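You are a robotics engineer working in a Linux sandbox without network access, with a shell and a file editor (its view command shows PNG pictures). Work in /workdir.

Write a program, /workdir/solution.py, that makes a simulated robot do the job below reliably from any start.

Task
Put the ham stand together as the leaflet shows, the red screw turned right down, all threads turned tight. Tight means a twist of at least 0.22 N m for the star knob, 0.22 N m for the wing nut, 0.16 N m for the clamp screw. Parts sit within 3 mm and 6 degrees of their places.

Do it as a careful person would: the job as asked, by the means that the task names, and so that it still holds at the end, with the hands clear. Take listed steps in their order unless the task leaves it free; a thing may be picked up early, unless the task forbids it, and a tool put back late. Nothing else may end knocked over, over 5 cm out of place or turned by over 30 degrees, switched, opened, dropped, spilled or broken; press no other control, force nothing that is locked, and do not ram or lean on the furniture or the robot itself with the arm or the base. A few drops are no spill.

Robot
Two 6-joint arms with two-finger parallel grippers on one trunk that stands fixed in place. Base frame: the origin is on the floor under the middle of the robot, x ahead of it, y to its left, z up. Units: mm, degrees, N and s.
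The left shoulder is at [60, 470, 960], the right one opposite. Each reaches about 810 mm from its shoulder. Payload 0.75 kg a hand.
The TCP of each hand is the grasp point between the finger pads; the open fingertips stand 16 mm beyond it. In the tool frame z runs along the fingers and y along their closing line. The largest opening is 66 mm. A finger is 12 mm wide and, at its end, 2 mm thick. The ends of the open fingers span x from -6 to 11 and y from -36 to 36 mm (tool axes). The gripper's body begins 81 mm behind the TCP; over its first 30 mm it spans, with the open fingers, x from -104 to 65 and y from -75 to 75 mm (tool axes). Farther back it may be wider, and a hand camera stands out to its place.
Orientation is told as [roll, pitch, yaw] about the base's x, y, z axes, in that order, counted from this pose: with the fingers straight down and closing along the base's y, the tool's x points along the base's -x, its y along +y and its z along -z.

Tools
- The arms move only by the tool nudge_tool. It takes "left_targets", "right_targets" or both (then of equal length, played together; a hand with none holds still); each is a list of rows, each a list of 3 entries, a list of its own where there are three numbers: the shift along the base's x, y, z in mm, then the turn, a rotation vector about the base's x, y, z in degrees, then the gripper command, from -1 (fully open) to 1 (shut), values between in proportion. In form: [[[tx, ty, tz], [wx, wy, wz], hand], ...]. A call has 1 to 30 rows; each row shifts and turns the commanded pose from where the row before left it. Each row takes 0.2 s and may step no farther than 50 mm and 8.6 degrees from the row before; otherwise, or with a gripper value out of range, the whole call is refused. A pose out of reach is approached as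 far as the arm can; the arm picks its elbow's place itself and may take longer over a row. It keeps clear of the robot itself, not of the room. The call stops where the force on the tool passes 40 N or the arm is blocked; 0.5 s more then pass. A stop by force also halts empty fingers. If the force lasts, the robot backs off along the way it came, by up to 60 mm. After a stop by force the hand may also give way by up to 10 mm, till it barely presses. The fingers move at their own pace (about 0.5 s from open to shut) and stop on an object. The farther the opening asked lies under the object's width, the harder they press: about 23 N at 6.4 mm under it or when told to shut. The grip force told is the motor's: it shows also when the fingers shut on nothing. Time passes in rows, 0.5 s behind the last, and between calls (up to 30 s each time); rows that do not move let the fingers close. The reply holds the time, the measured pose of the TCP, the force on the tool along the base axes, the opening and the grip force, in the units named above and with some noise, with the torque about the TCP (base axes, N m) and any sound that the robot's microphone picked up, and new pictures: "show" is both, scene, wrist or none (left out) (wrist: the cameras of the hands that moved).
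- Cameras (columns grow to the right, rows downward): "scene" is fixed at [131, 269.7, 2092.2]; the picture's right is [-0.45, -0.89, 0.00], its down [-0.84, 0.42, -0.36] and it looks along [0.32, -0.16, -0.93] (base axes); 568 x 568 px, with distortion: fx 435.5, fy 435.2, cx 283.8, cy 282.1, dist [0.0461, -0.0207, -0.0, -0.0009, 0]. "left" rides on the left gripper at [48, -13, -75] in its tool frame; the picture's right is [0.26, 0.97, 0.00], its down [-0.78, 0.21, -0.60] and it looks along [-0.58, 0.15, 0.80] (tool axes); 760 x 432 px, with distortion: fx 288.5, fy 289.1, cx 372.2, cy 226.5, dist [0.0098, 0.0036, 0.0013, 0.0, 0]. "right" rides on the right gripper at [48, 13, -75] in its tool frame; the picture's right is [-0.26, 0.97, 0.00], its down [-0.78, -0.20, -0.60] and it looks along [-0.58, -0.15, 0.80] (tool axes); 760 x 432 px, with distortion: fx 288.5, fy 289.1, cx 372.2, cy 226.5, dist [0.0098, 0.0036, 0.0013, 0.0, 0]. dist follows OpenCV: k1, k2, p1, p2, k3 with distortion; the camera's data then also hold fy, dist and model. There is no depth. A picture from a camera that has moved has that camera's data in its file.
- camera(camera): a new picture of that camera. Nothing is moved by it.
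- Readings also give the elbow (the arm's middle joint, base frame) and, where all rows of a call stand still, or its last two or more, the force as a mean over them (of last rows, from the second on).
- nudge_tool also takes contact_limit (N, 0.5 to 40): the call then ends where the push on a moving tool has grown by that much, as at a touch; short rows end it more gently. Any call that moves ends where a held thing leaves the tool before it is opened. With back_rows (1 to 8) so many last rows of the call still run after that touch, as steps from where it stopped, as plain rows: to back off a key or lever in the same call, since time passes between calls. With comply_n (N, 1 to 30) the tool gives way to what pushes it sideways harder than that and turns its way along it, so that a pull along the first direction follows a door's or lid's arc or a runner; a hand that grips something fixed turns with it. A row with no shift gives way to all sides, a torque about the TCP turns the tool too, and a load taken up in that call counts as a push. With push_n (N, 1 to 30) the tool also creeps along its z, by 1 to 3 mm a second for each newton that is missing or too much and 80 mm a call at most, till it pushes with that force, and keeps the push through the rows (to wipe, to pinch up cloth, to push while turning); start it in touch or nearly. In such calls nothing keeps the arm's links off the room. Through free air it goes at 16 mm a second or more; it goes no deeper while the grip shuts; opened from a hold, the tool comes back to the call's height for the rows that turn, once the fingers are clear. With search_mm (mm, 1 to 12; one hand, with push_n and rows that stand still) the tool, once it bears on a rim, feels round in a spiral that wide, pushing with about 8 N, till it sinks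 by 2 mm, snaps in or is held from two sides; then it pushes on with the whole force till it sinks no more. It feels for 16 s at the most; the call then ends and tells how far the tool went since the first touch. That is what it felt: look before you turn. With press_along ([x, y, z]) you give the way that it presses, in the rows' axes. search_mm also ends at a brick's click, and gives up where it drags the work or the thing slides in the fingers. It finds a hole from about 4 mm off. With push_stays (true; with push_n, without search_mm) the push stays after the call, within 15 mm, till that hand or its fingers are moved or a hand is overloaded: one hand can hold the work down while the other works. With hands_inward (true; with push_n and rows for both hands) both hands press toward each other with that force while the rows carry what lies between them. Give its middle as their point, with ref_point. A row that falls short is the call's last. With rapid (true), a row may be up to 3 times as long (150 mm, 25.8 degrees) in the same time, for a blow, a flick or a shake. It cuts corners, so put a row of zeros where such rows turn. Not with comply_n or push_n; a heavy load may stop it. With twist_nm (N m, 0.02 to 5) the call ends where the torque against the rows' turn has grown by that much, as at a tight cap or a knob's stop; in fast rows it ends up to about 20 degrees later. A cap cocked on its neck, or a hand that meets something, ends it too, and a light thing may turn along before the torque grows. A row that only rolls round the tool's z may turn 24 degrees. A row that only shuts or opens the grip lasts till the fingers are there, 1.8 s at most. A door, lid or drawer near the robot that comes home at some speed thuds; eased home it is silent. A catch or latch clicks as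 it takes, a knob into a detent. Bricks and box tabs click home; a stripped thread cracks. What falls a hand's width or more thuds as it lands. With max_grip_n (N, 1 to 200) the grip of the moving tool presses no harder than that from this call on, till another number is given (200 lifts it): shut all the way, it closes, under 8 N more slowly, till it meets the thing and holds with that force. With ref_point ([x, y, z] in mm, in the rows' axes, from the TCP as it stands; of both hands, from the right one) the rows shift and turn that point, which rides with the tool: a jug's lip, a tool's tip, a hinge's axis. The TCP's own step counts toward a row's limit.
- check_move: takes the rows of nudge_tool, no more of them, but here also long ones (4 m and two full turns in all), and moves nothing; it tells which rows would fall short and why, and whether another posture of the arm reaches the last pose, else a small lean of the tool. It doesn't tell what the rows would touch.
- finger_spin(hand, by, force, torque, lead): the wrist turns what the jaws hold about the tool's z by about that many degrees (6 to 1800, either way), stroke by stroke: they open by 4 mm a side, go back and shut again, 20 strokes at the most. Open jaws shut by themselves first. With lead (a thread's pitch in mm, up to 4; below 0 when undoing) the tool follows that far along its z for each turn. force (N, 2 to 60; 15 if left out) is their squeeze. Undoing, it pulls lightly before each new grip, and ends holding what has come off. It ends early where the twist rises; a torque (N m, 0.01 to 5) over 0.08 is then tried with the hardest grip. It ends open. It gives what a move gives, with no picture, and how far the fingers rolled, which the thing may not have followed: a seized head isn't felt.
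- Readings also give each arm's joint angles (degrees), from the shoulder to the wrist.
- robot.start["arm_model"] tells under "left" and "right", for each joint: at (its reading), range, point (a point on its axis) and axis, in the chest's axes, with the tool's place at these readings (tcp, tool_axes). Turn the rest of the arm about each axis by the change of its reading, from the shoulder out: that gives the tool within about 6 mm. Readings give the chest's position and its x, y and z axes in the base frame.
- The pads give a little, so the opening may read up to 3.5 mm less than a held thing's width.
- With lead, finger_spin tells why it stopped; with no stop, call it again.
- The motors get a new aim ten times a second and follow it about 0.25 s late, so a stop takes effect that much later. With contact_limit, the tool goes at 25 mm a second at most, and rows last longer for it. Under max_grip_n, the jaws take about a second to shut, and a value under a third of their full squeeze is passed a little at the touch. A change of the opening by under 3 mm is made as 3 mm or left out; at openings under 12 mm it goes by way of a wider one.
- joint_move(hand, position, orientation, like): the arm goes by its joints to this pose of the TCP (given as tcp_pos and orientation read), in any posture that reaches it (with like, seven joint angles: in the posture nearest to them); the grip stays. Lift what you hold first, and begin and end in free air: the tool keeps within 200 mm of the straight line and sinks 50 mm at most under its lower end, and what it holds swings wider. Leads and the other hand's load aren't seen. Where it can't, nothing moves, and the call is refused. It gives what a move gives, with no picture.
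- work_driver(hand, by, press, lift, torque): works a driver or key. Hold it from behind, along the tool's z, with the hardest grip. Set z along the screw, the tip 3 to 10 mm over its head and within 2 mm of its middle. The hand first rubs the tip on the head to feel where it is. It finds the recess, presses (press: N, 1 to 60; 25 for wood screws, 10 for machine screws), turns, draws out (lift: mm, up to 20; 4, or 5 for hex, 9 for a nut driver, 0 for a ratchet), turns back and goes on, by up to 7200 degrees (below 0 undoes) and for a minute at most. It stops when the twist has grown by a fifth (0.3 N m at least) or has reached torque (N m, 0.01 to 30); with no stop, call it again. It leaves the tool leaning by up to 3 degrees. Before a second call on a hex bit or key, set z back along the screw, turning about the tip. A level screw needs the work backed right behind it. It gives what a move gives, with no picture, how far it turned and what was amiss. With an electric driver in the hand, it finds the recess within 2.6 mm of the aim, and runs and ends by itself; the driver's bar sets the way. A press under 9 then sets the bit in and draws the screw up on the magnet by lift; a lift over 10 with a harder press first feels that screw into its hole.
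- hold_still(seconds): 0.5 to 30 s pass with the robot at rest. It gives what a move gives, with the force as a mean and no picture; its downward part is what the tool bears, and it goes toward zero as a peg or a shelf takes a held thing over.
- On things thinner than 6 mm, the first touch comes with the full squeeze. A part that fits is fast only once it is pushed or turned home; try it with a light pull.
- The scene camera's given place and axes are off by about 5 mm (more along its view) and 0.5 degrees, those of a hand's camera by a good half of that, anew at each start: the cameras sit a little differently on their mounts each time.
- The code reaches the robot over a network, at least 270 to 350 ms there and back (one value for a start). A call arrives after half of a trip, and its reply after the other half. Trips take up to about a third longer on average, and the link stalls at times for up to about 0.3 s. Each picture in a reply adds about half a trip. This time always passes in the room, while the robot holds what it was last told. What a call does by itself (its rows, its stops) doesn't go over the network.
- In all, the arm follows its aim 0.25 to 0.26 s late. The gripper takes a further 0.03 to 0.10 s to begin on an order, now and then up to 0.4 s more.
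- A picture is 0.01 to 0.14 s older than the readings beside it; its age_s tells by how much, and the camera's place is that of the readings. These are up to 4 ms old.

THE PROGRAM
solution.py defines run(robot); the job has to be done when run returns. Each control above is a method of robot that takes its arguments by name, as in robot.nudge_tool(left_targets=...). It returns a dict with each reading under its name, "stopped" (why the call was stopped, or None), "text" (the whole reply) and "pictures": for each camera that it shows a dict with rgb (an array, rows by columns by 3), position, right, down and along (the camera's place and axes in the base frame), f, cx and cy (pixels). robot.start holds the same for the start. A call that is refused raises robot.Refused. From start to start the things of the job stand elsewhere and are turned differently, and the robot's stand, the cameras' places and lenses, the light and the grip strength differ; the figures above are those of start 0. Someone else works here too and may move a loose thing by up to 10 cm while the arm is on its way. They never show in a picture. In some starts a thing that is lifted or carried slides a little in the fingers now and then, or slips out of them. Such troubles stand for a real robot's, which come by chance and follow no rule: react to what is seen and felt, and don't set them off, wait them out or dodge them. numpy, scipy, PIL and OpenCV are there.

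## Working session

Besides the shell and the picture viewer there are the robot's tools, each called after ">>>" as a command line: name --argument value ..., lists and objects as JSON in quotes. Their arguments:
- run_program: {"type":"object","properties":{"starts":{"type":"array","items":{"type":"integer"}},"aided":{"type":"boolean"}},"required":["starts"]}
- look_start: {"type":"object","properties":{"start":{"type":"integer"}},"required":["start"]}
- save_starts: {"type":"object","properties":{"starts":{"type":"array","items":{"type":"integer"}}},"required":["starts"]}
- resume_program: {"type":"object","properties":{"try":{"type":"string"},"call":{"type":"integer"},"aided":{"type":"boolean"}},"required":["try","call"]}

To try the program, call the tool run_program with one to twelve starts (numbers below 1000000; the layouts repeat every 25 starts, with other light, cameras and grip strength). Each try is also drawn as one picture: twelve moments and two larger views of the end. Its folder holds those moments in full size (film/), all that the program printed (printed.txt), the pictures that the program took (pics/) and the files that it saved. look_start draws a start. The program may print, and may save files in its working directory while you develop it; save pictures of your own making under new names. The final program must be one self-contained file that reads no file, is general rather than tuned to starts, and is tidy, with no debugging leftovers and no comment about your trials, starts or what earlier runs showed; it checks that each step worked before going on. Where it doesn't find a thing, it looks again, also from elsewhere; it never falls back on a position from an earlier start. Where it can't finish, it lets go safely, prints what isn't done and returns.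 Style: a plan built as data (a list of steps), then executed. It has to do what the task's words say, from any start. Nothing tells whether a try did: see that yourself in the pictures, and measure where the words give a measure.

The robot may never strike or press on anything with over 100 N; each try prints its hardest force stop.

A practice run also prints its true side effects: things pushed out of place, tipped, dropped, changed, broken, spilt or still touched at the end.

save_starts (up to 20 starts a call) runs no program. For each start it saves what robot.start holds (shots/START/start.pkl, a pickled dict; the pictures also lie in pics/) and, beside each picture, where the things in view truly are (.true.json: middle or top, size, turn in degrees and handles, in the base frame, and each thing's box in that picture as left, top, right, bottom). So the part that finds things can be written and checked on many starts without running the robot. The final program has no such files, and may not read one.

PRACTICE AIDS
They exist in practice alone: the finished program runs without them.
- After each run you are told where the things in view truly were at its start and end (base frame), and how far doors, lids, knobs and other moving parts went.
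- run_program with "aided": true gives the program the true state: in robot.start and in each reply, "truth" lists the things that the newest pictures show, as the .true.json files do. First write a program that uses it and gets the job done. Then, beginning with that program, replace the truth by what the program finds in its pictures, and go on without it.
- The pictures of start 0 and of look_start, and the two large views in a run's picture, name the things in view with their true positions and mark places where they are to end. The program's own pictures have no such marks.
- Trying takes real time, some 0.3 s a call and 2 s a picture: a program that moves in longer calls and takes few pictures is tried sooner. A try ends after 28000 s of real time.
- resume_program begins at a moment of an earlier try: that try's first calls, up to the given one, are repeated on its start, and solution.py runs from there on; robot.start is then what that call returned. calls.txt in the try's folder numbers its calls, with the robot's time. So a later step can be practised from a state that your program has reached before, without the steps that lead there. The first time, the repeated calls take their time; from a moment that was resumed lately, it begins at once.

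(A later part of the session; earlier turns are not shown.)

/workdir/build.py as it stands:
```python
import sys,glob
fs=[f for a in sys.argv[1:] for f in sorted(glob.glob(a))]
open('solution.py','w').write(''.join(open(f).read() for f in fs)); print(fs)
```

```bash
cd /workdir && ls && cat cfg.py && cat mk.sh && wc -l src/*
```

```text
align.py
ba.py
boards.json
build.py
cal0.pkl
cal0.py
calall.log
calall.py
calls.py
cfg.py
cfg_usual.py
cj.py
cloud.npy
data
dev.py
dev_aid.py
dev_arm.py
dev_log.py
dev_run.py
diag1.py
diag2.py
dims.py
dis.pkl
e1.py
e2.py
e3.py
e_a.py
e_b.py
e_bias.py
e_fork.py
e_thr.py
e_thr2.py
ed.py
exp1.py
export.py
finger.py
fitkin.py
hand1.pkl
hand1.py
hand2.pkl
hand2.py
hand3.py
hand4.py
jd.py
jd2.py
jd3.py
keep.txt
la.log
lab1.py
lab2.py
lab3.py
lab_a.log
lab_b.log
label.py
lag.py
lay.pkl
lay.py
lb.log
lib0.py
meas.py
mk.sh
n_tmp.pkl
net1.pkl
net2.pkl
net2.pkl.ema
net2_0.pkl
net3.pkl
net3.pkl.ema
net3b.pkl
net4.pkl
net4.pkl.ema
net4a.ema
net4a.pkl
net5.pkl
net5.pkl.ema
net5a.ema
net5a.pkl
net6.pkl
net6.pkl.ema
net6a.ema
ortho.pkl
ortho.py
pics
relab.sh
runs
shots
slides.py
solution.py
src
src_014
src_023
start0
stiff.py
t.py
t1.py
t2.py
t3.py
ta.log
tab.py
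tab2.py
tb.log
tbord.py
tc.log
td.log
tmin.py
tn1.py
top.py
tp1.txt
tp2.txt
tper.py
tplan.log
tplan.py
tq.py
tq2.py
train.py
train1.log
train2.log
train3.log
train4.log
train5.log
train6.log
tseg.py
tthr.py
tvis.py
tw.py
v1.py
v2.py
v3.py
v4.py
v5.py
v6.py
view
vw.py
vw2.py
widen.py
GO_ON=True; CAP=1100
def STEPS(s): return range(3)
cd /workdir && python build.py 'src/*.py' dev_log.py dev_run.py "$@" cfg.py >/dev/null && python -c "import ast;ast.parse(open('solution.py').read())" && echo built
    16 src/00_head.py
   168 src/10_geometry.py
   126 src/20_shapes.py
   251 src/30_arm.py
   144 src/35_room.py
    58 src/38_net.py
   218 src/40_camera.py
   181 src/55_fit.py
    62 src/60_routes.py
   311 src/65_grasps.py
   227 src/70_bench.py
   632 src/80_job.py
    60 src/90_plan.py
    14 src/95_run.py
  1503 src/99_weights.py
  3971 total
```

```bash
cd /workdir && cat src/80_job.py
```

```text
# ---------------------------------------------------------------------------------------------
# A part in the hand.
# ---------------------------------------------------------------------------------------------
PADS = np.array([(PAD_MIDDLE, side * 12, FINGERTIP - 7) for side in (-1, 1)])
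SIGHT_AXES = turn(-28 * EY)         # in the tool's frame: across the camera's sight of the pads, between them, along it
SPIRAL = np.array([0.17 * a * np.array([np.cos(a), np.sin(a), 0]) for a in 3.3 * np.sqrt(np.arange(1, 49))])
CIRCLE = np.array([(np.cos(a), np.sin(a), 0) for a in np.radians(range(0, 360, 60))])


@dataclass
class Held:
    part: Part
    arm: Arm
    pinch: Pinch
    holds: list             # the ways in which it may be held: the tool in the part's frame
    misses: list = field(default_factory=list)      # the holds under which it has failed to go into its seat

    def __post_init__(self):
        self.hold, self.opening = self.holds[0], self.arm.opening

    @property
    def pose(self):
        return self.arm.tool @ inverse(self.hold)

    @property
    def load(self):
        return apply(inverse(self.hold), self.part.shape.skin)

    @property
    def has_width(self):
        """Whether the fingers stand as far apart as the pinch should leave them."""
        return max(self.pinch.width - 6.5, 0.7) < self.arm.opening < self.pinch.width + 5.5

    @property
    def has_shifted(self):
        """Whether the fingers have felt a change since the last look."""
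        return abs(self.arm.opening - self.opening) > 1.5

    @property
    def can_be_seated(self):
        lines = twins(self.part.kind)[:, :3, :3] @ unit(np.array(self.pinch.line, float))
        square = abs(lines @ self.hold[:3, 1]).max() > np.cos(np.radians(20 if self.part.shape.symmetry == 6 else 10))
        return square and self.has_width and len(self.misses) < 3

    def slid(self, first, second):
        """How much sliding and pivoting lies between two holds, in mm."""
        motion = inverse(first) @ second
        return norm(apply(motion, PADS.mean(0)) - PADS.mean(0)) + norm(turn_vector(motion)) / 3

    def check(self):
        """Fits the part between the fingers; a slide is believed only if the picture clearly speaks for it."""
        arm, part, kind = self.arm, self.part, self.part.kind
        if self.has_shifted:
            arm.grip(0)
        view, tool, part.pose = arm.look(self.pinch.width), arm.tool, self.pose
        doubt = 0.3 if self.has_shifted else 1

        def fitted(hold, spread, reaches, sharp=True):
            return refine({kind: part.shape}, tool @ inverse(hold), [view], spread, reaches, axes=tool[:3, :3] @ SIGHT_AXES, sharp=sharp)

        def best_of(holds):
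            fits = [fitted(hold, (0.7, 0.3, 0.3, 0.7, 1.2, 0.7), (1.8, 1.2, 0.9)) for hold in holds]
            judge(kind, fits, [view], (), part.centre)
            worths = [0.7 * fit.share + 0.3 * fit.overlap - 0.08 * sum(self.slid(hold, miss) < 2.5 for miss in self.misses)
                      - doubt * min(0.1 * (slid > 0.1) + 0.007 * slid + 0.02 * age
                                    for age, slid in enumerate(self.slid(hold, old) for old in self.holds))
                      for fit, hold in zip(fits, holds)]
            return max(zip(worths, fits, holds), key=lambda option: option[0])

        worth, fit, hold = best_of(self.holds)
        if worth < 0.8:
            down = unit(-tool[2, :3] * (1, 0, 1))
            slides = [self.hold @ pose(-shift) for shift in (0 * down, 4 * EX, -4 * EX, 5 * down, 11 * down, 19 * down, -8 * down, -20 * down)]
            slides += [self.hold @ about(PADS.mean(0), side * degrees * EY) for degrees in (8, 18, 32, 55) for side in (-1, 1)]
            slides = [inverse(fitted(slide, (4, 0.5, 2, 1.5, 8, 1.5), reaches, sharp).pose) @ tool
                      for slide in slides for reaches, sharp in (((4, 2.5, 1.5), True), ((8, 5, 3, 2), False))]
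            worth, fit, hold = best_of(self.holds + slides)
        if arm.opening < 0.7 and (self.pinch.width > 4 or fit.score < GOOD_FIT):
            raise Lost('the part has slipped out of the fingers')
        self.holds = [hold] + [other for other in self.holds if other is not hold]
        part.pose, self.hold, self.opening = fit.pose, inverse(fit.pose) @ tool, arm.opening
        return view

    def enter(self, step, seat):
        """Feels the part onto its post or into its hole; tells whether it went in."""
        arm, shape, entry = self.arm, self.part.shape, shifted(seat, step.depth * EZ)
        underside = shape.high[2] * (seat[2, 2] < 0)
        noses = apply(inverse(self.hold), [(x, 0, underside) for x in {-step.spread, step.spread}])
        over, goals = shifted(entry, 3.5 * EZ) @ self.hold, apply(entry @ self.hold, noses)
        needed = min(3.5, 0.6 * step.depth)

        def sunk():
            return np.min(goals[:, 2] - apply(arm.tool, noses)[:, 2])

        def rub(offsets):
            arm.follow([pressed + arm.fix(touch, noses, goals + offset, LEVEL) - touch for offset in offsets], free=False)

        arm.slide(over, 6)
        if arm.trim(over, noses, LEVEL, 0.45) > 5 or sunk() < -12:
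            return False
        pressed = arm.solve(shifted(arm.tool, -(7 - sunk()) * EZ))
        arm.follow(np.linspace(arm.joints, pressed, 7)[1:], free=False)
        touch = arm.joints
        for offsets in np.split(np.vstack([np.zeros((4, 3)), SPIRAL]), 13):
            if sunk() < needed:
                rub(offsets)
        if step.shallow:
            pressed = arm.solve(shifted(arm.place(pressed), -3 * EZ))
            rub([*3 * CIRCLE, *3 * CIRCLE, np.zeros(3)])
        return sunk() >= needed

    def lower(self, step, drop):
        """Wiggles the part that has just gone in down to where it is let go; tells whether it got there."""
        arm, start, top, goal, stalls = self.arm, self.arm.tool, self.pose[2, 3], drop.pose[2, 3] + drop.fall, 0
        while self.pose[2, 3] > goal + 3 and stalls < 4 and abs(arm.opening - self.opening) < 3:
            heights = np.linspace(self.pose[2, 3], max(self.pose[2, 3] - 11, goal - 2), 7)
            path = arm.solve(np.array([shifted(start, (height - top) * EZ) for height in heights]))
            arm.follow([*(arm.nudged(joints, PADS, (1.5 + stalls) * way) for joints, way in zip(path[1:], CIRCLE)), path[-1]], free=False)
            stalls = (stalls + 1) * (self.pose[2, 3] > heights[2])
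        if not drop.fall and self.pose[2, 3] < goal + 5:
            arm.slide(shifted(start, (goal - 3 - top) * EZ), 4, free=False)
        self.check()
        return self.pose[2, 3] < goal + min(5, 0.6 * step.depth)

    def insert(self, step, drop):
        """Puts the part onto its post or into its hole; tells whether it may be let go."""
        try:
            return self.enter(step, drop.pose) and self.lower(step, drop)
        except Stopped:
            self.check()
            return False

    def touch_down(self, drop):
        tool = shifted(drop.pose, drop.fall * EZ) @ self.hold
        self.arm.slide(shifted(tool, 5 * EZ), 8)
        self.arm.slide(shifted(tool, -3.5 * EZ * (drop.fall == 0)), 3, free=False)


# ---------------------------------------------------------------------------------------------
# Turning a threaded part tight.
# ---------------------------------------------------------------------------------------------
PITCH = 1.25
GRIPS = {'nut': (12, 0, 26), 'knob': (21.5, 8.5, 45), 'screw': (40.5, 7, 35)}    # the grip's height, its depth and the jaws' opening
SWING, STEP = 7.5, 3.75     # degrees a row, at speed and when feeling for the twist
TWIST_DOUBT = 0.13          # N m that the joints' friction may add to a reading


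def crossings(costs, swerves, longest):
    """The cheapest ways of growing length along a ring of rows, with these costs for a change of column: their costs and cells."""
    totals = [costs]
    for _ in range(longest):
        totals.append(costs + np.roll((totals[-1][:, None] + swerves).min(-1), 1, 0))
        cells = [np.unravel_index(totals[-1].argmin(), costs.shape)]
        for total in totals[-2::-1]:
            row, column = cells[-1]
            cells.append((row - 1, (total[row - 1] + swerves[column]).argmin()))
        yield totals[-1].min(), np.transpose(cells)


class Thread:
    """A part on its thread. A leaning hand swings round the axis in strokes: clockwise shut, and back open."""
    leans = box(range(-60, 61, 4), (0,), (0,))[:, :2]   # how the hand may tilt about the jaws' line, and how that line may slant
    steady_elbow = 42   # with the elbow stretched further, the arm wanders
    stage = 4           # the height at which it may be changed to another way of turning
    lift = 0            # how far the hand draws back between strokes
    first = 0           # where on its swing the hand begins the next stroke
    slack = 70          # how far the hand may swing before a tight part stops it
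    watch_every = 4     # strokes

    def __init__(self, bench, step):
        self.bench, self.step, self.part, self.home = bench, step, step.part, shifted(bench.seat(step), -step.travel * EZ)
        self.height, self.yaw = self.part.pose[2, 3] - self.home[2, 3], heading(self.part.pose[:3, 0])
        self.opening, self.arm, self.holds = GRIPS[step.kind][2], None, None
        self.lowest, self.at = 0, 0

    def placed(self, height, bearing=0):
        return pose(self.home[:3, 3] + height * EZ, turn(bearing * EZ))

    def level(self, height):
        """The frame of the holds while the part stands so high."""
        return self.placed(height)

    @property
    def tools(self):
        return self.level(self.height) @ self.holds

    def depths(self, rotations):
        """How far the fingertips reach past the grip."""
        return np.full(rotations.shape[:-2], GRIPS[self.part.kind][1])

    def holds_at(self, bearings, leans):
        rotations = hinge(2, bearings) @ hinge(0, leans[..., 1]) @ aim(0, leans[..., 0])
        holds = np.tile(np.eye(4), rotations.shape[:-2] + (1, 1))
        holds[..., :3, :3], holds[..., :3, 3] = rotations, GRIPS[self.part.kind][0] * EZ - PAD_MIDDLE * rotations[..., 0]
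        return backed(holds, FINGERTIP - self.depths(rotations)[..., None])

    def room(self):
        return self.bench.room(self.part)

    def crowding(self, tools):
        """The cost of what the shut fingers come close to."""
        return 0

    def span_cost(self, span):
        return 600 / span + (55 / span) ** 6 if span <= 180 else np.inf

    def options(self):
        """Ways to swing round the part till it is as low as planned: their cost, the arm and the holds."""
        room, holds = self.room(), self.holds_at(np.arange(0, 360, SWING)[:, None], self.leans)
        low, high = (self.level(height) @ holds.reshape(-1, 4, 4) for height in (self.lowest, self.height))
        changes = abs(self.leans[:, None] - self.leans)
        swerves = np.where(changes.max(-1) > 5, np.inf, changes.sum(-1) / 40)
        awkward = np.sum((self.leans / (150, 22)) ** 2, -1) + (self.leans[:, 1] / 23) ** 6
        for arm in self.bench.arms:
            risks = room.risk_along(arm, [low, high, backed(high, max(self.lift, 25))], self.opening)
            costs, some = (risks / 6) ** 2 + (np.maximum(self.steady_elbow - arm.solve(low)[:, 2], 0) / 9) ** 2, np.isfinite(risks)
            costs[some] += self.crowding(low[some])
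            for cost, (rows, columns) in crossings(costs.reshape(holds.shape[:2]) + awkward, swerves, 26):
                leans = cv2.blur(self.leans[columns], (1, 3), borderType=cv2.BORDER_REPLICATE)
                yield cost + self.span_cost(SWING * (len(rows) - 1)), arm, self.holds_at(SWING * rows, leans)

    def plan(self):
        """Chooses how to turn it: all the way down, or only part of the way if that leaves more room."""
        for self.lowest in (0, self.stage) if self.height > 1.5 * self.stage else (0,):
            cost, self.arm, self.holds = min(self.options(), key=lambda option: option[0])
            if cost < 11:
                return
        if cost == np.inf:
            raise Trouble('there is no room to turn it')

    def watch(self, view):
        """Fits how far the part has turned and sunk."""
        part, blockers = self.part, self.bench.blockers(self.part.centre, self.part)
        fits = [refine({part.kind: part.shape}, part.pose @ spun(EZ, yaw), [view], (0.4, 0.4, 2, 0.3, 0.3, 15), (4, 2, 1.2, 0.8), blockers)
                for yaw in np.arange(0, 360 / part.shape.symmetry, 30)]
        judge(part.kind, fits, [view], blockers)
        fit = max(fits, key=lambda fit: fit.score + 0.03 * (fit is fits[0]))
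        if fit.score < GOOD_FIT:
            raise Trouble('it is not to be seen on its thread')
        self.height, self.yaw = max((self.height + fit.pose[2, 3] - self.home[2, 3]) / 2, 0), heading(fit.pose[:3, 0])
        part.pose = self.placed(self.height, self.yaw)

    def swing_back(self, is_down):
        """Opens the hand and takes it to where the next stroke begins."""
        way = np.linspace(self.at, self.first, abs(self.first - self.at) + 1).astype(int)
        rising = [backed(self.tools[self.at], back) for back in np.arange(11, self.lift * is_down, 11)]
        self.arm.width, self.at = self.opening, self.first
        self.arm.follow(self.arm.solve(np.array([*rising, *backed(self.tools[way], self.lift)])), wait=True)

    def close_in(self):
        """Brings the open fingers round the part; tells whether they got there."""
        return self.arm.trim(self.tools[self.at], PADS, LEVEL, 1.1) < 4

    @property
    def turned(self):
        """How far the hand has swung since the stroke began."""
        return 90 + wrap(heading(self.tools[self.at, :3, 1]) - heading(self.arm.tool[:3, 1]) - 90)

    @property
    def twist(self):
        return self.arm.torque[2]

    def path(self):
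        """The postures of the next stroke, in which the hand sinks with the thread."""
        tools = self.tools[self.at:]
        return self.arm.solve(shifted(tools, -np.outer(np.minimum(np.arange(len(tools)) * SWING * PITCH / 360, self.height), EZ)))

    def rush(self, path):
        """Swings at speed; tells whether nothing hindered that."""
        try:
            self.arm.follow(path[1:], free=False, wait=True, twist_nm=1.25 * self.step.twist)
        except Stopped as stop:
            if stop.is_twist or stop.is_slip:
                return False
            raise
        return True

    def lean_on(self, path):
        """Swings on step by step; tells the hardest twist that the part has stood."""
        arm, hardest = self.arm, 0
        steps = np.linspace(path[:-1], path[1:], round(SWING / STEP) + 1, axis=1)[:, 1:].reshape(-1, 6)
        arm.grip(0)
        opening = arm.opening
        try:
            for joints in steps[max(round(self.turned / STEP), 0):][:round(self.slack / STEP)]:
                arm.follow([joints], free=False)
                hardest = max(hardest, self.twist)
                if hardest > self.step.twist + 2 * TWIST_DOUBT or arm.opening < opening - 5:
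< truncated lines 291-336 >
...rs pinch the hub and slip on against the wings when it gets hard."""
    leans = box(range(-55, 56, 5), range(-30, 31, 5), (0,))[:, :2]
    stage = 1
    steady_elbow = 52
    slack = 130
    watch_every = 1
    press = 5           # how far under the foot's top the fingertips are aimed

    @property
    def lift(self):
        return 33 + self.height

    @property
    def first(self):
        """The first hold that lies well enough between the wings."""
        leads = (heading(self.holds[:, :3, 1].T) - self.yaw) % 180
        overlaps = abs(leads - 88) - 50 + 0.45 * angle(self.holds[:, :3, 2], -EZ)
        return np.argmin(np.arange(len(leads)) + np.maximum(overlaps, 0) ** 2 / 6)

    def level(self, height):
        return self.placed(0)

    def depths(self, rotations):
        lowest = (rotations[..., 2, :] @ box((-4.5, 6), (-10, 10), (0,)).T).min(-1)
        return (GRIPS['nut'][0] + lowest) / -rotations[..., 2, 2]

    @property
    def boss(self):
        return apply(self.bench.seat(step_for('foot')), PARTS['foot'].pieces[1])

    def room(self):
        return self.bench.room(self.part, step_for('foot').part, besides=[self.boss])

    def crowding(self, tools):
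        return np.exp(3.3 - 0.8 * Relief([self.boss]).clearance(tools, finger_skin(16)))

    def watch(self, view):
        foot, due, centre = step_for('foot').part, self.bench.seat(step_for('foot')), self.part.centre
        still, moved = (refine({'foot': foot.shape}, due, [view], (spread, spread, 0.2, 0.1, 0.1, spread / 3), (6, 3, 2, 1.2),
                               self.bench.blockers(centre, foot)) for spread in (0.5, 3))
        if moved.share > still.share + 0.1 and norm(apply(moved.pose @ inverse(due), centre) - centre) > 3.5:
            raise Trouble('the stand has slid')
        super().watch(view)

    def span_cost(self, span):
        """Only a swing of about half a turn meets the wings however they stand."""
        return max(185 - span, 0) / 4 if span > (135 if self.lowest else 175) else np.inf

    def close_in(self):
        arm, start = self.arm, shifted(self.tools[self.first], 6 * EZ)
        if self.at != self.first:
            self.swing_back(False)
        arm.slide(start, 8, free=False)
        if arm.tool[2, 3] > start[2, 3] + 7:
            return False
        arm.anchor()
        if arm.trim(start, PADS, np.diag([1, 1, 0.4]), 1.1) > 4:
            return False
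        arm.follow(self.path()[:1], free=False)
        return True

    def path(self):
        return self.arm.solve(shifted(self.tools[self.at:], -self.press * EZ))


# ---------------------------------------------------------------------------------------------
# Carrying out a step.
# ---------------------------------------------------------------------------------------------
class Job(Bench):
    held = None

    def do(self, step):
        """Works until the step is seen to be done, going on from whatever state a mishap leaves."""
        self.shunned, self.looked_after, views, knocks, tight = [], [], [], 0, False
        for _ in range(30):
            try:
                if not views and not self.held:
                    views = self.study_seat(step)
                if step.part not in self.parts:
                    step.part = self.next_part(step)
                if not step.part.seated:
                    planner, tight = Planner(self.arms, self.room(step.part), step, self.seat(step)), False
                    self.held = self.held or self.take(step.part, planner)
                    self.deliver(planner, views)
                if step.part.seated and not self.confirm(step):
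                    views = []
                elif step.part.seated:
                    if not step.twist or tight and step.part.pose[2, 3] < step.home[2, 3] + 2:
                        return
                    (WingNut if step.kind == 'nut' else Thread)(self, step).tighten()
                    tight = True
            except Trouble as trouble:
                print(f'{step.name}: {trouble}')
                knocks += isinstance(trouble, Stopped) and not trouble.is_slip
                if knocks > 2:
                    raise GiveUp('the arm keeps running into something') from trouble
                if isinstance(trouble, Lost):
                    self.give_up_on(step)
                if isinstance(trouble, (Stopped, Lost)) and not self.held:
                    views = []
        raise GiveUp('too many tries')

    def give_up_on(self, step):
        """Deals with a part that has gone astray: it may have dropped into its seat, or lie anywhere near."""
        part, dropped, self.held = step.part, self.held, None
        if dropped and norm((part.centre - apply(self.seat(step), part.shape.middle))[:2]) < 12:
            part.seated, part.pose = True, self.seat(step)
        else:
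            self.forget(part)

    def seat(self, step):
        host = step_for(step.host)
        return nearest_twin(host.kind, host.part.pose, host.seat) @ inverse(host.seat) @ step.seat if host else self.board @ step.seat

    def study_seat(self, step):
        """Two close views of the post or hole that a part goes to."""
        views = self.looks_at(apply(self.seat(step), step.depth * EZ), (110, 140, 180), 2)
        self.follow_board(step.seat[:3, 3], views)
        self.fit_seat(step, views)
        return views

    def fit_board(self, place, views, guess=np.eye(4), spread=1.5):
        reaches = (12, 8, 5) * (spread > 3) + (3, 2, 1.2, 1.2)
        return refine(STAND, guess, views, (spread, spread, 0.3, 0.05, 0.05, spread / 4), reaches, self.blockers(place))

    def follow_board(self, place, views):
        """If close views of a place hint that the mat has slid, looks from afar, and lets the world's frame go with it."""
        near, far = self.fit_board(place, views), self.fit_board(place, views, spread=6)
        if views and (far.share > near.share + 0.08 or near.share < 0.4 or norm(apply(near.pose, place) - place) > 3):
            wide = self.looks_at(place * (0, 0.7, 0) + DECK * EZ, (240, 300), 3, views[0].arm)
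            guesses = [np.eye(4), far.pose, pose(board_centre(wide + views, np.zeros(3), 60))]
            fit = max((self.fit_board(place, wide + views, guess, 9) for guess in guesses), key=lambda fit: fit.share)
            if fit.share > 0.4 and norm(apply(fit.pose, place) - place) > 2:
                for arm in self.arms:
                    rebase(arm, [view for view in views if view.arm is arm], inverse(fit.pose))

    def fit_seat(self, step, views):
        """Fits the board, and the part that has the step's hole."""
        place, host = step.seat[:3, 3], step_for(step.host)
        fit = self.fit_board(place, views)
        self.board = fit.pose if fit.share > 0.4 and norm(apply(fit.pose, place) - place) < 4 else np.eye(4)
        if host:
            due = self.board @ host.seat
            fit = refine({host.kind: host.part.shape}, due, views, (1, 1, 0.3, 0.2, 0.2, 1), (3, 2, 1.2, 1.2), self.blockers(place, host.part))
            host.part.pose = fit.pose if fit.share > 0.4 and displacement(host.kind, due, fit.pose) < 4 else due

    def next_part(self, step):
        """The loose part of the step's kind that is in its seat already, or else the easiest to build in."""
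        if self.missing(step.kind):
            self.search(step.kind)
        loose = [part for part in self.parts if part.kind == step.kind and not part.seated]
        for part in loose:
            if step.accepts(inverse(self.seat(step)) @ part.pose):
                part.seated = True
                return part
        if len(loose) > 1:
            loose.sort(key=lambda part: Planner(self.arms, self.room(part), step, self.seat(step)).pick(part.pose).cost)
        if not loose:
            raise GiveUp('the part is nowhere to be seen')
        return loose[0]

    def approach(self, part, planner):
        """Brings an open hand before a part and looks until the pick is sure."""
        views = []
        for _ in range(6):
            pick, planned = planner.pick(part.pose), part.pose
            if pick.cost == np.inf:
                self.locate(part, self.looks_at(part.centre, (120, 160, 210), 3))
                raise Trouble('there is no way to take hold of the part')
            arm, before = pick.arm, backed(pick.tool, 40)
            views = [view for view in views if view.arm is arm]
            if not views:
                views = self.looks_at(part.centre, (120, 160, 210), 1, arm, [(before @ arm.mount)[:3, 3]])
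                self.locate(part, views)
            if displacement(part.kind, planned, part.pose) < 7:
                with self.shunning(pick.tool):
                    self.go(arm, arm.solve(before), self.room(), opening=pick.opening)
                views.append(arm.look())
                self.locate(part, views)
                self.catch_up(part, views)
                motion = part.pose @ inverse(planned)
                pick.tool, pick.pose = motion @ pick.tool, motion @ pick.pose
                if displacement(part.kind, planned, part.pose) < 7 and pick_risk(planner.room, arm, pick.tool[None], pick.opening) < np.inf:
                    return pick
                self.shunned.append(pick.tool)
        raise Trouble('the views of the part do not agree')

    @contextmanager
    def shunning(self, tool):
        """Keeps later plans away from a tool pose if there is trouble with it now."""
        try:
            yield
        except Trouble:
            self.shunned.append(tool)
            raise

    def take(self, part, planner):
        pick = self.approach(part, planner)
        arm, pinch = pick.arm, pick.grasp.pinch
        with self.shunning(pick.tool):
            try:
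                for back, pace in ((14, 12), (-0.5, 5)):
                    arm.slide(backed(pick.tool, back), pace)
                    miss = arm.trim(backed(pick.tool, back), PADS, pick.tool[:3, :3] * (1, 1, 0.35 if back < 0 else 0.1), 0.6)
                if miss > 3:
                    raise Trouble('the hand is held up')
                arm.grip(0)
                as_it_lay, line = inverse(pick.pose) @ arm.tool, unit(np.array(pinch.line, float))
                squared_up = about(pinch.point, swing(as_it_lay[:3, 1], line * np.sign(line @ as_it_lay[:3, 1]))) @ as_it_lay
                holds = [shifted(hold, hold[:3, 1] * (hold[:3, 1] @ (pinch.point - hold[:3, 3]))) for hold in (squared_up, as_it_lay)]
                held = Held(part, arm, pinch, holds)
                if not held.has_width:
                    raise Trouble('the fingers have missed their hold')
            except Trouble:
                self.withdraw(arm, pick.opening)
                raise
        self.held = held
        in_seat = norm((part.centre - planner.seat[:3, 3])[:2]) < 6
        arm.slide(shifted(arm.tool, max(30, in_seat * (planner.step.entry + 15 - part.pose[2, 3])) * EZ), 8)
        held.check()
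        return held

    def withdraw(self, arm, opening, distance=35):
        arm.relax()
        arm.grip(opening)
        arm.anchor()
        arm.slide(backed(arm.tool, distance), 8)

    def let_go(self, placement, seated=False):
        held, self.held = self.held, None
        held.part.pose, held.part.seated = placement, seated
        self.withdraw(held.arm, held.pinch.opening)

    def deliver(self, planner, views):
        """Takes the held part to its seat, or to a place for a new hold."""
        held, step, arm = self.held, planner.step, self.held.arm
        if held.has_shifted:
            held.check()
        for _ in range(8):
            drop, planned = planner.drop(arm, held.hold, held.pinch, held.can_be_seated), held.hold
            if drop.cost == np.inf:
                raise GiveUp('there is no place to bring the part to')
            hover = shifted(drop.pose, (step.depth * drop.is_seat + HOVER) * EZ) @ held.hold
            with self.shunning(hover):
                self.go(arm, arm.solve(hover), planner.room, held.load)
            view = held.check()
            if displacement(step.kind, inverse(planned), inverse(held.hold)) > 4:
                continue
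            if not drop.is_seat:
                self.shunned.append(drop.pose @ held.hold)
                held.touch_down(drop)
                return self.let_go(drop.rest)
            self.fit_seat(step, views + [view])
            drop.pose = self.seat(step) @ inverse(planner.seat) @ drop.pose
            if held.insert(step, drop):
                return self.let_go(drop.pose if step.twist else self.seat(step), seated=True)
            held.misses.append(held.holds[0])
            arm.relax()
            arm.slide(shifted(arm.tool, max(hover[2, 3] - arm.tool[2, 3], 20) * EZ), 8)
            held.check()
        raise Trouble('the part keeps shifting in the fingers')

    def confirm(self, step):
        """Tells whether the step's part is seen in its seat, or on its thread; if not, it counts as loose again."""
        part, views, expected = step.part, [], inverse(self.seat(step)) @ step.part.pose
        spread, yaws = ((1, 1, 3, 2, 2, 20), range(0, 360 // part.shape.symmetry, 30)) if step.twist else ((1.5, 1.5, 2, 3, 3, 2), [0])
        for enough in (GOOD_FIT + 0.1, GOOD_FIT - 0.2):
            views += self.looks_at(part.centre, (120, 150, 190), 2, unlike=[view.pose[:3, 3] for view in views])
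            self.follow_board(step.seat[:3, 3], views)
            self.fit_seat(step, views)
            seat, blockers = self.seat(step), self.blockers(part.centre, part)
            fits = [refine({part.kind: part.shape}, seat @ expected @ spun(EZ, yaw), views, spread, (5, 3, 2, 1.2, 1.2), blockers) for yaw in yaws]
            fit = judge(part.kind, fits, views, blockers)[0]
            if fit.score > enough and step.accepts(inverse(seat) @ fit.pose):
                part.pose = fit.pose
                break
        else:
            part.seated = False
            self.locate(part, views)
        part.seated = step.accepts(inverse(seat) @ part.pose)
        if part.seated:
            part.pose = pose(seat[:3, 3] * (1, 1, 0) + part.pose[2, 3] * EZ, turn(heading(part.pose[:3, 0]) * EZ)) if step.twist else seat
        return part.seated

    def stand_down(self):
        """Puts down what is still held and takes the hands away."""
        with suppress(Trouble):
            if self.held:
                held, room = self.held, self.room(self.held.part)
                step = next(step for step in PLAN if step.part is held.part)
                drop = Planner(self.arms, room, step, self.seat(step)).drop(held.arm, held.hold, held.pinch, False)
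                self.go(held.arm, held.arm.solve(shifted(drop.pose, HOVER * EZ) @ held.hold), room, held.load)
                held.touch_down(drop)
                self.let_go(drop.rest)
        if self.held:
            self.let_go(self.held.pose)
        self.park()
```

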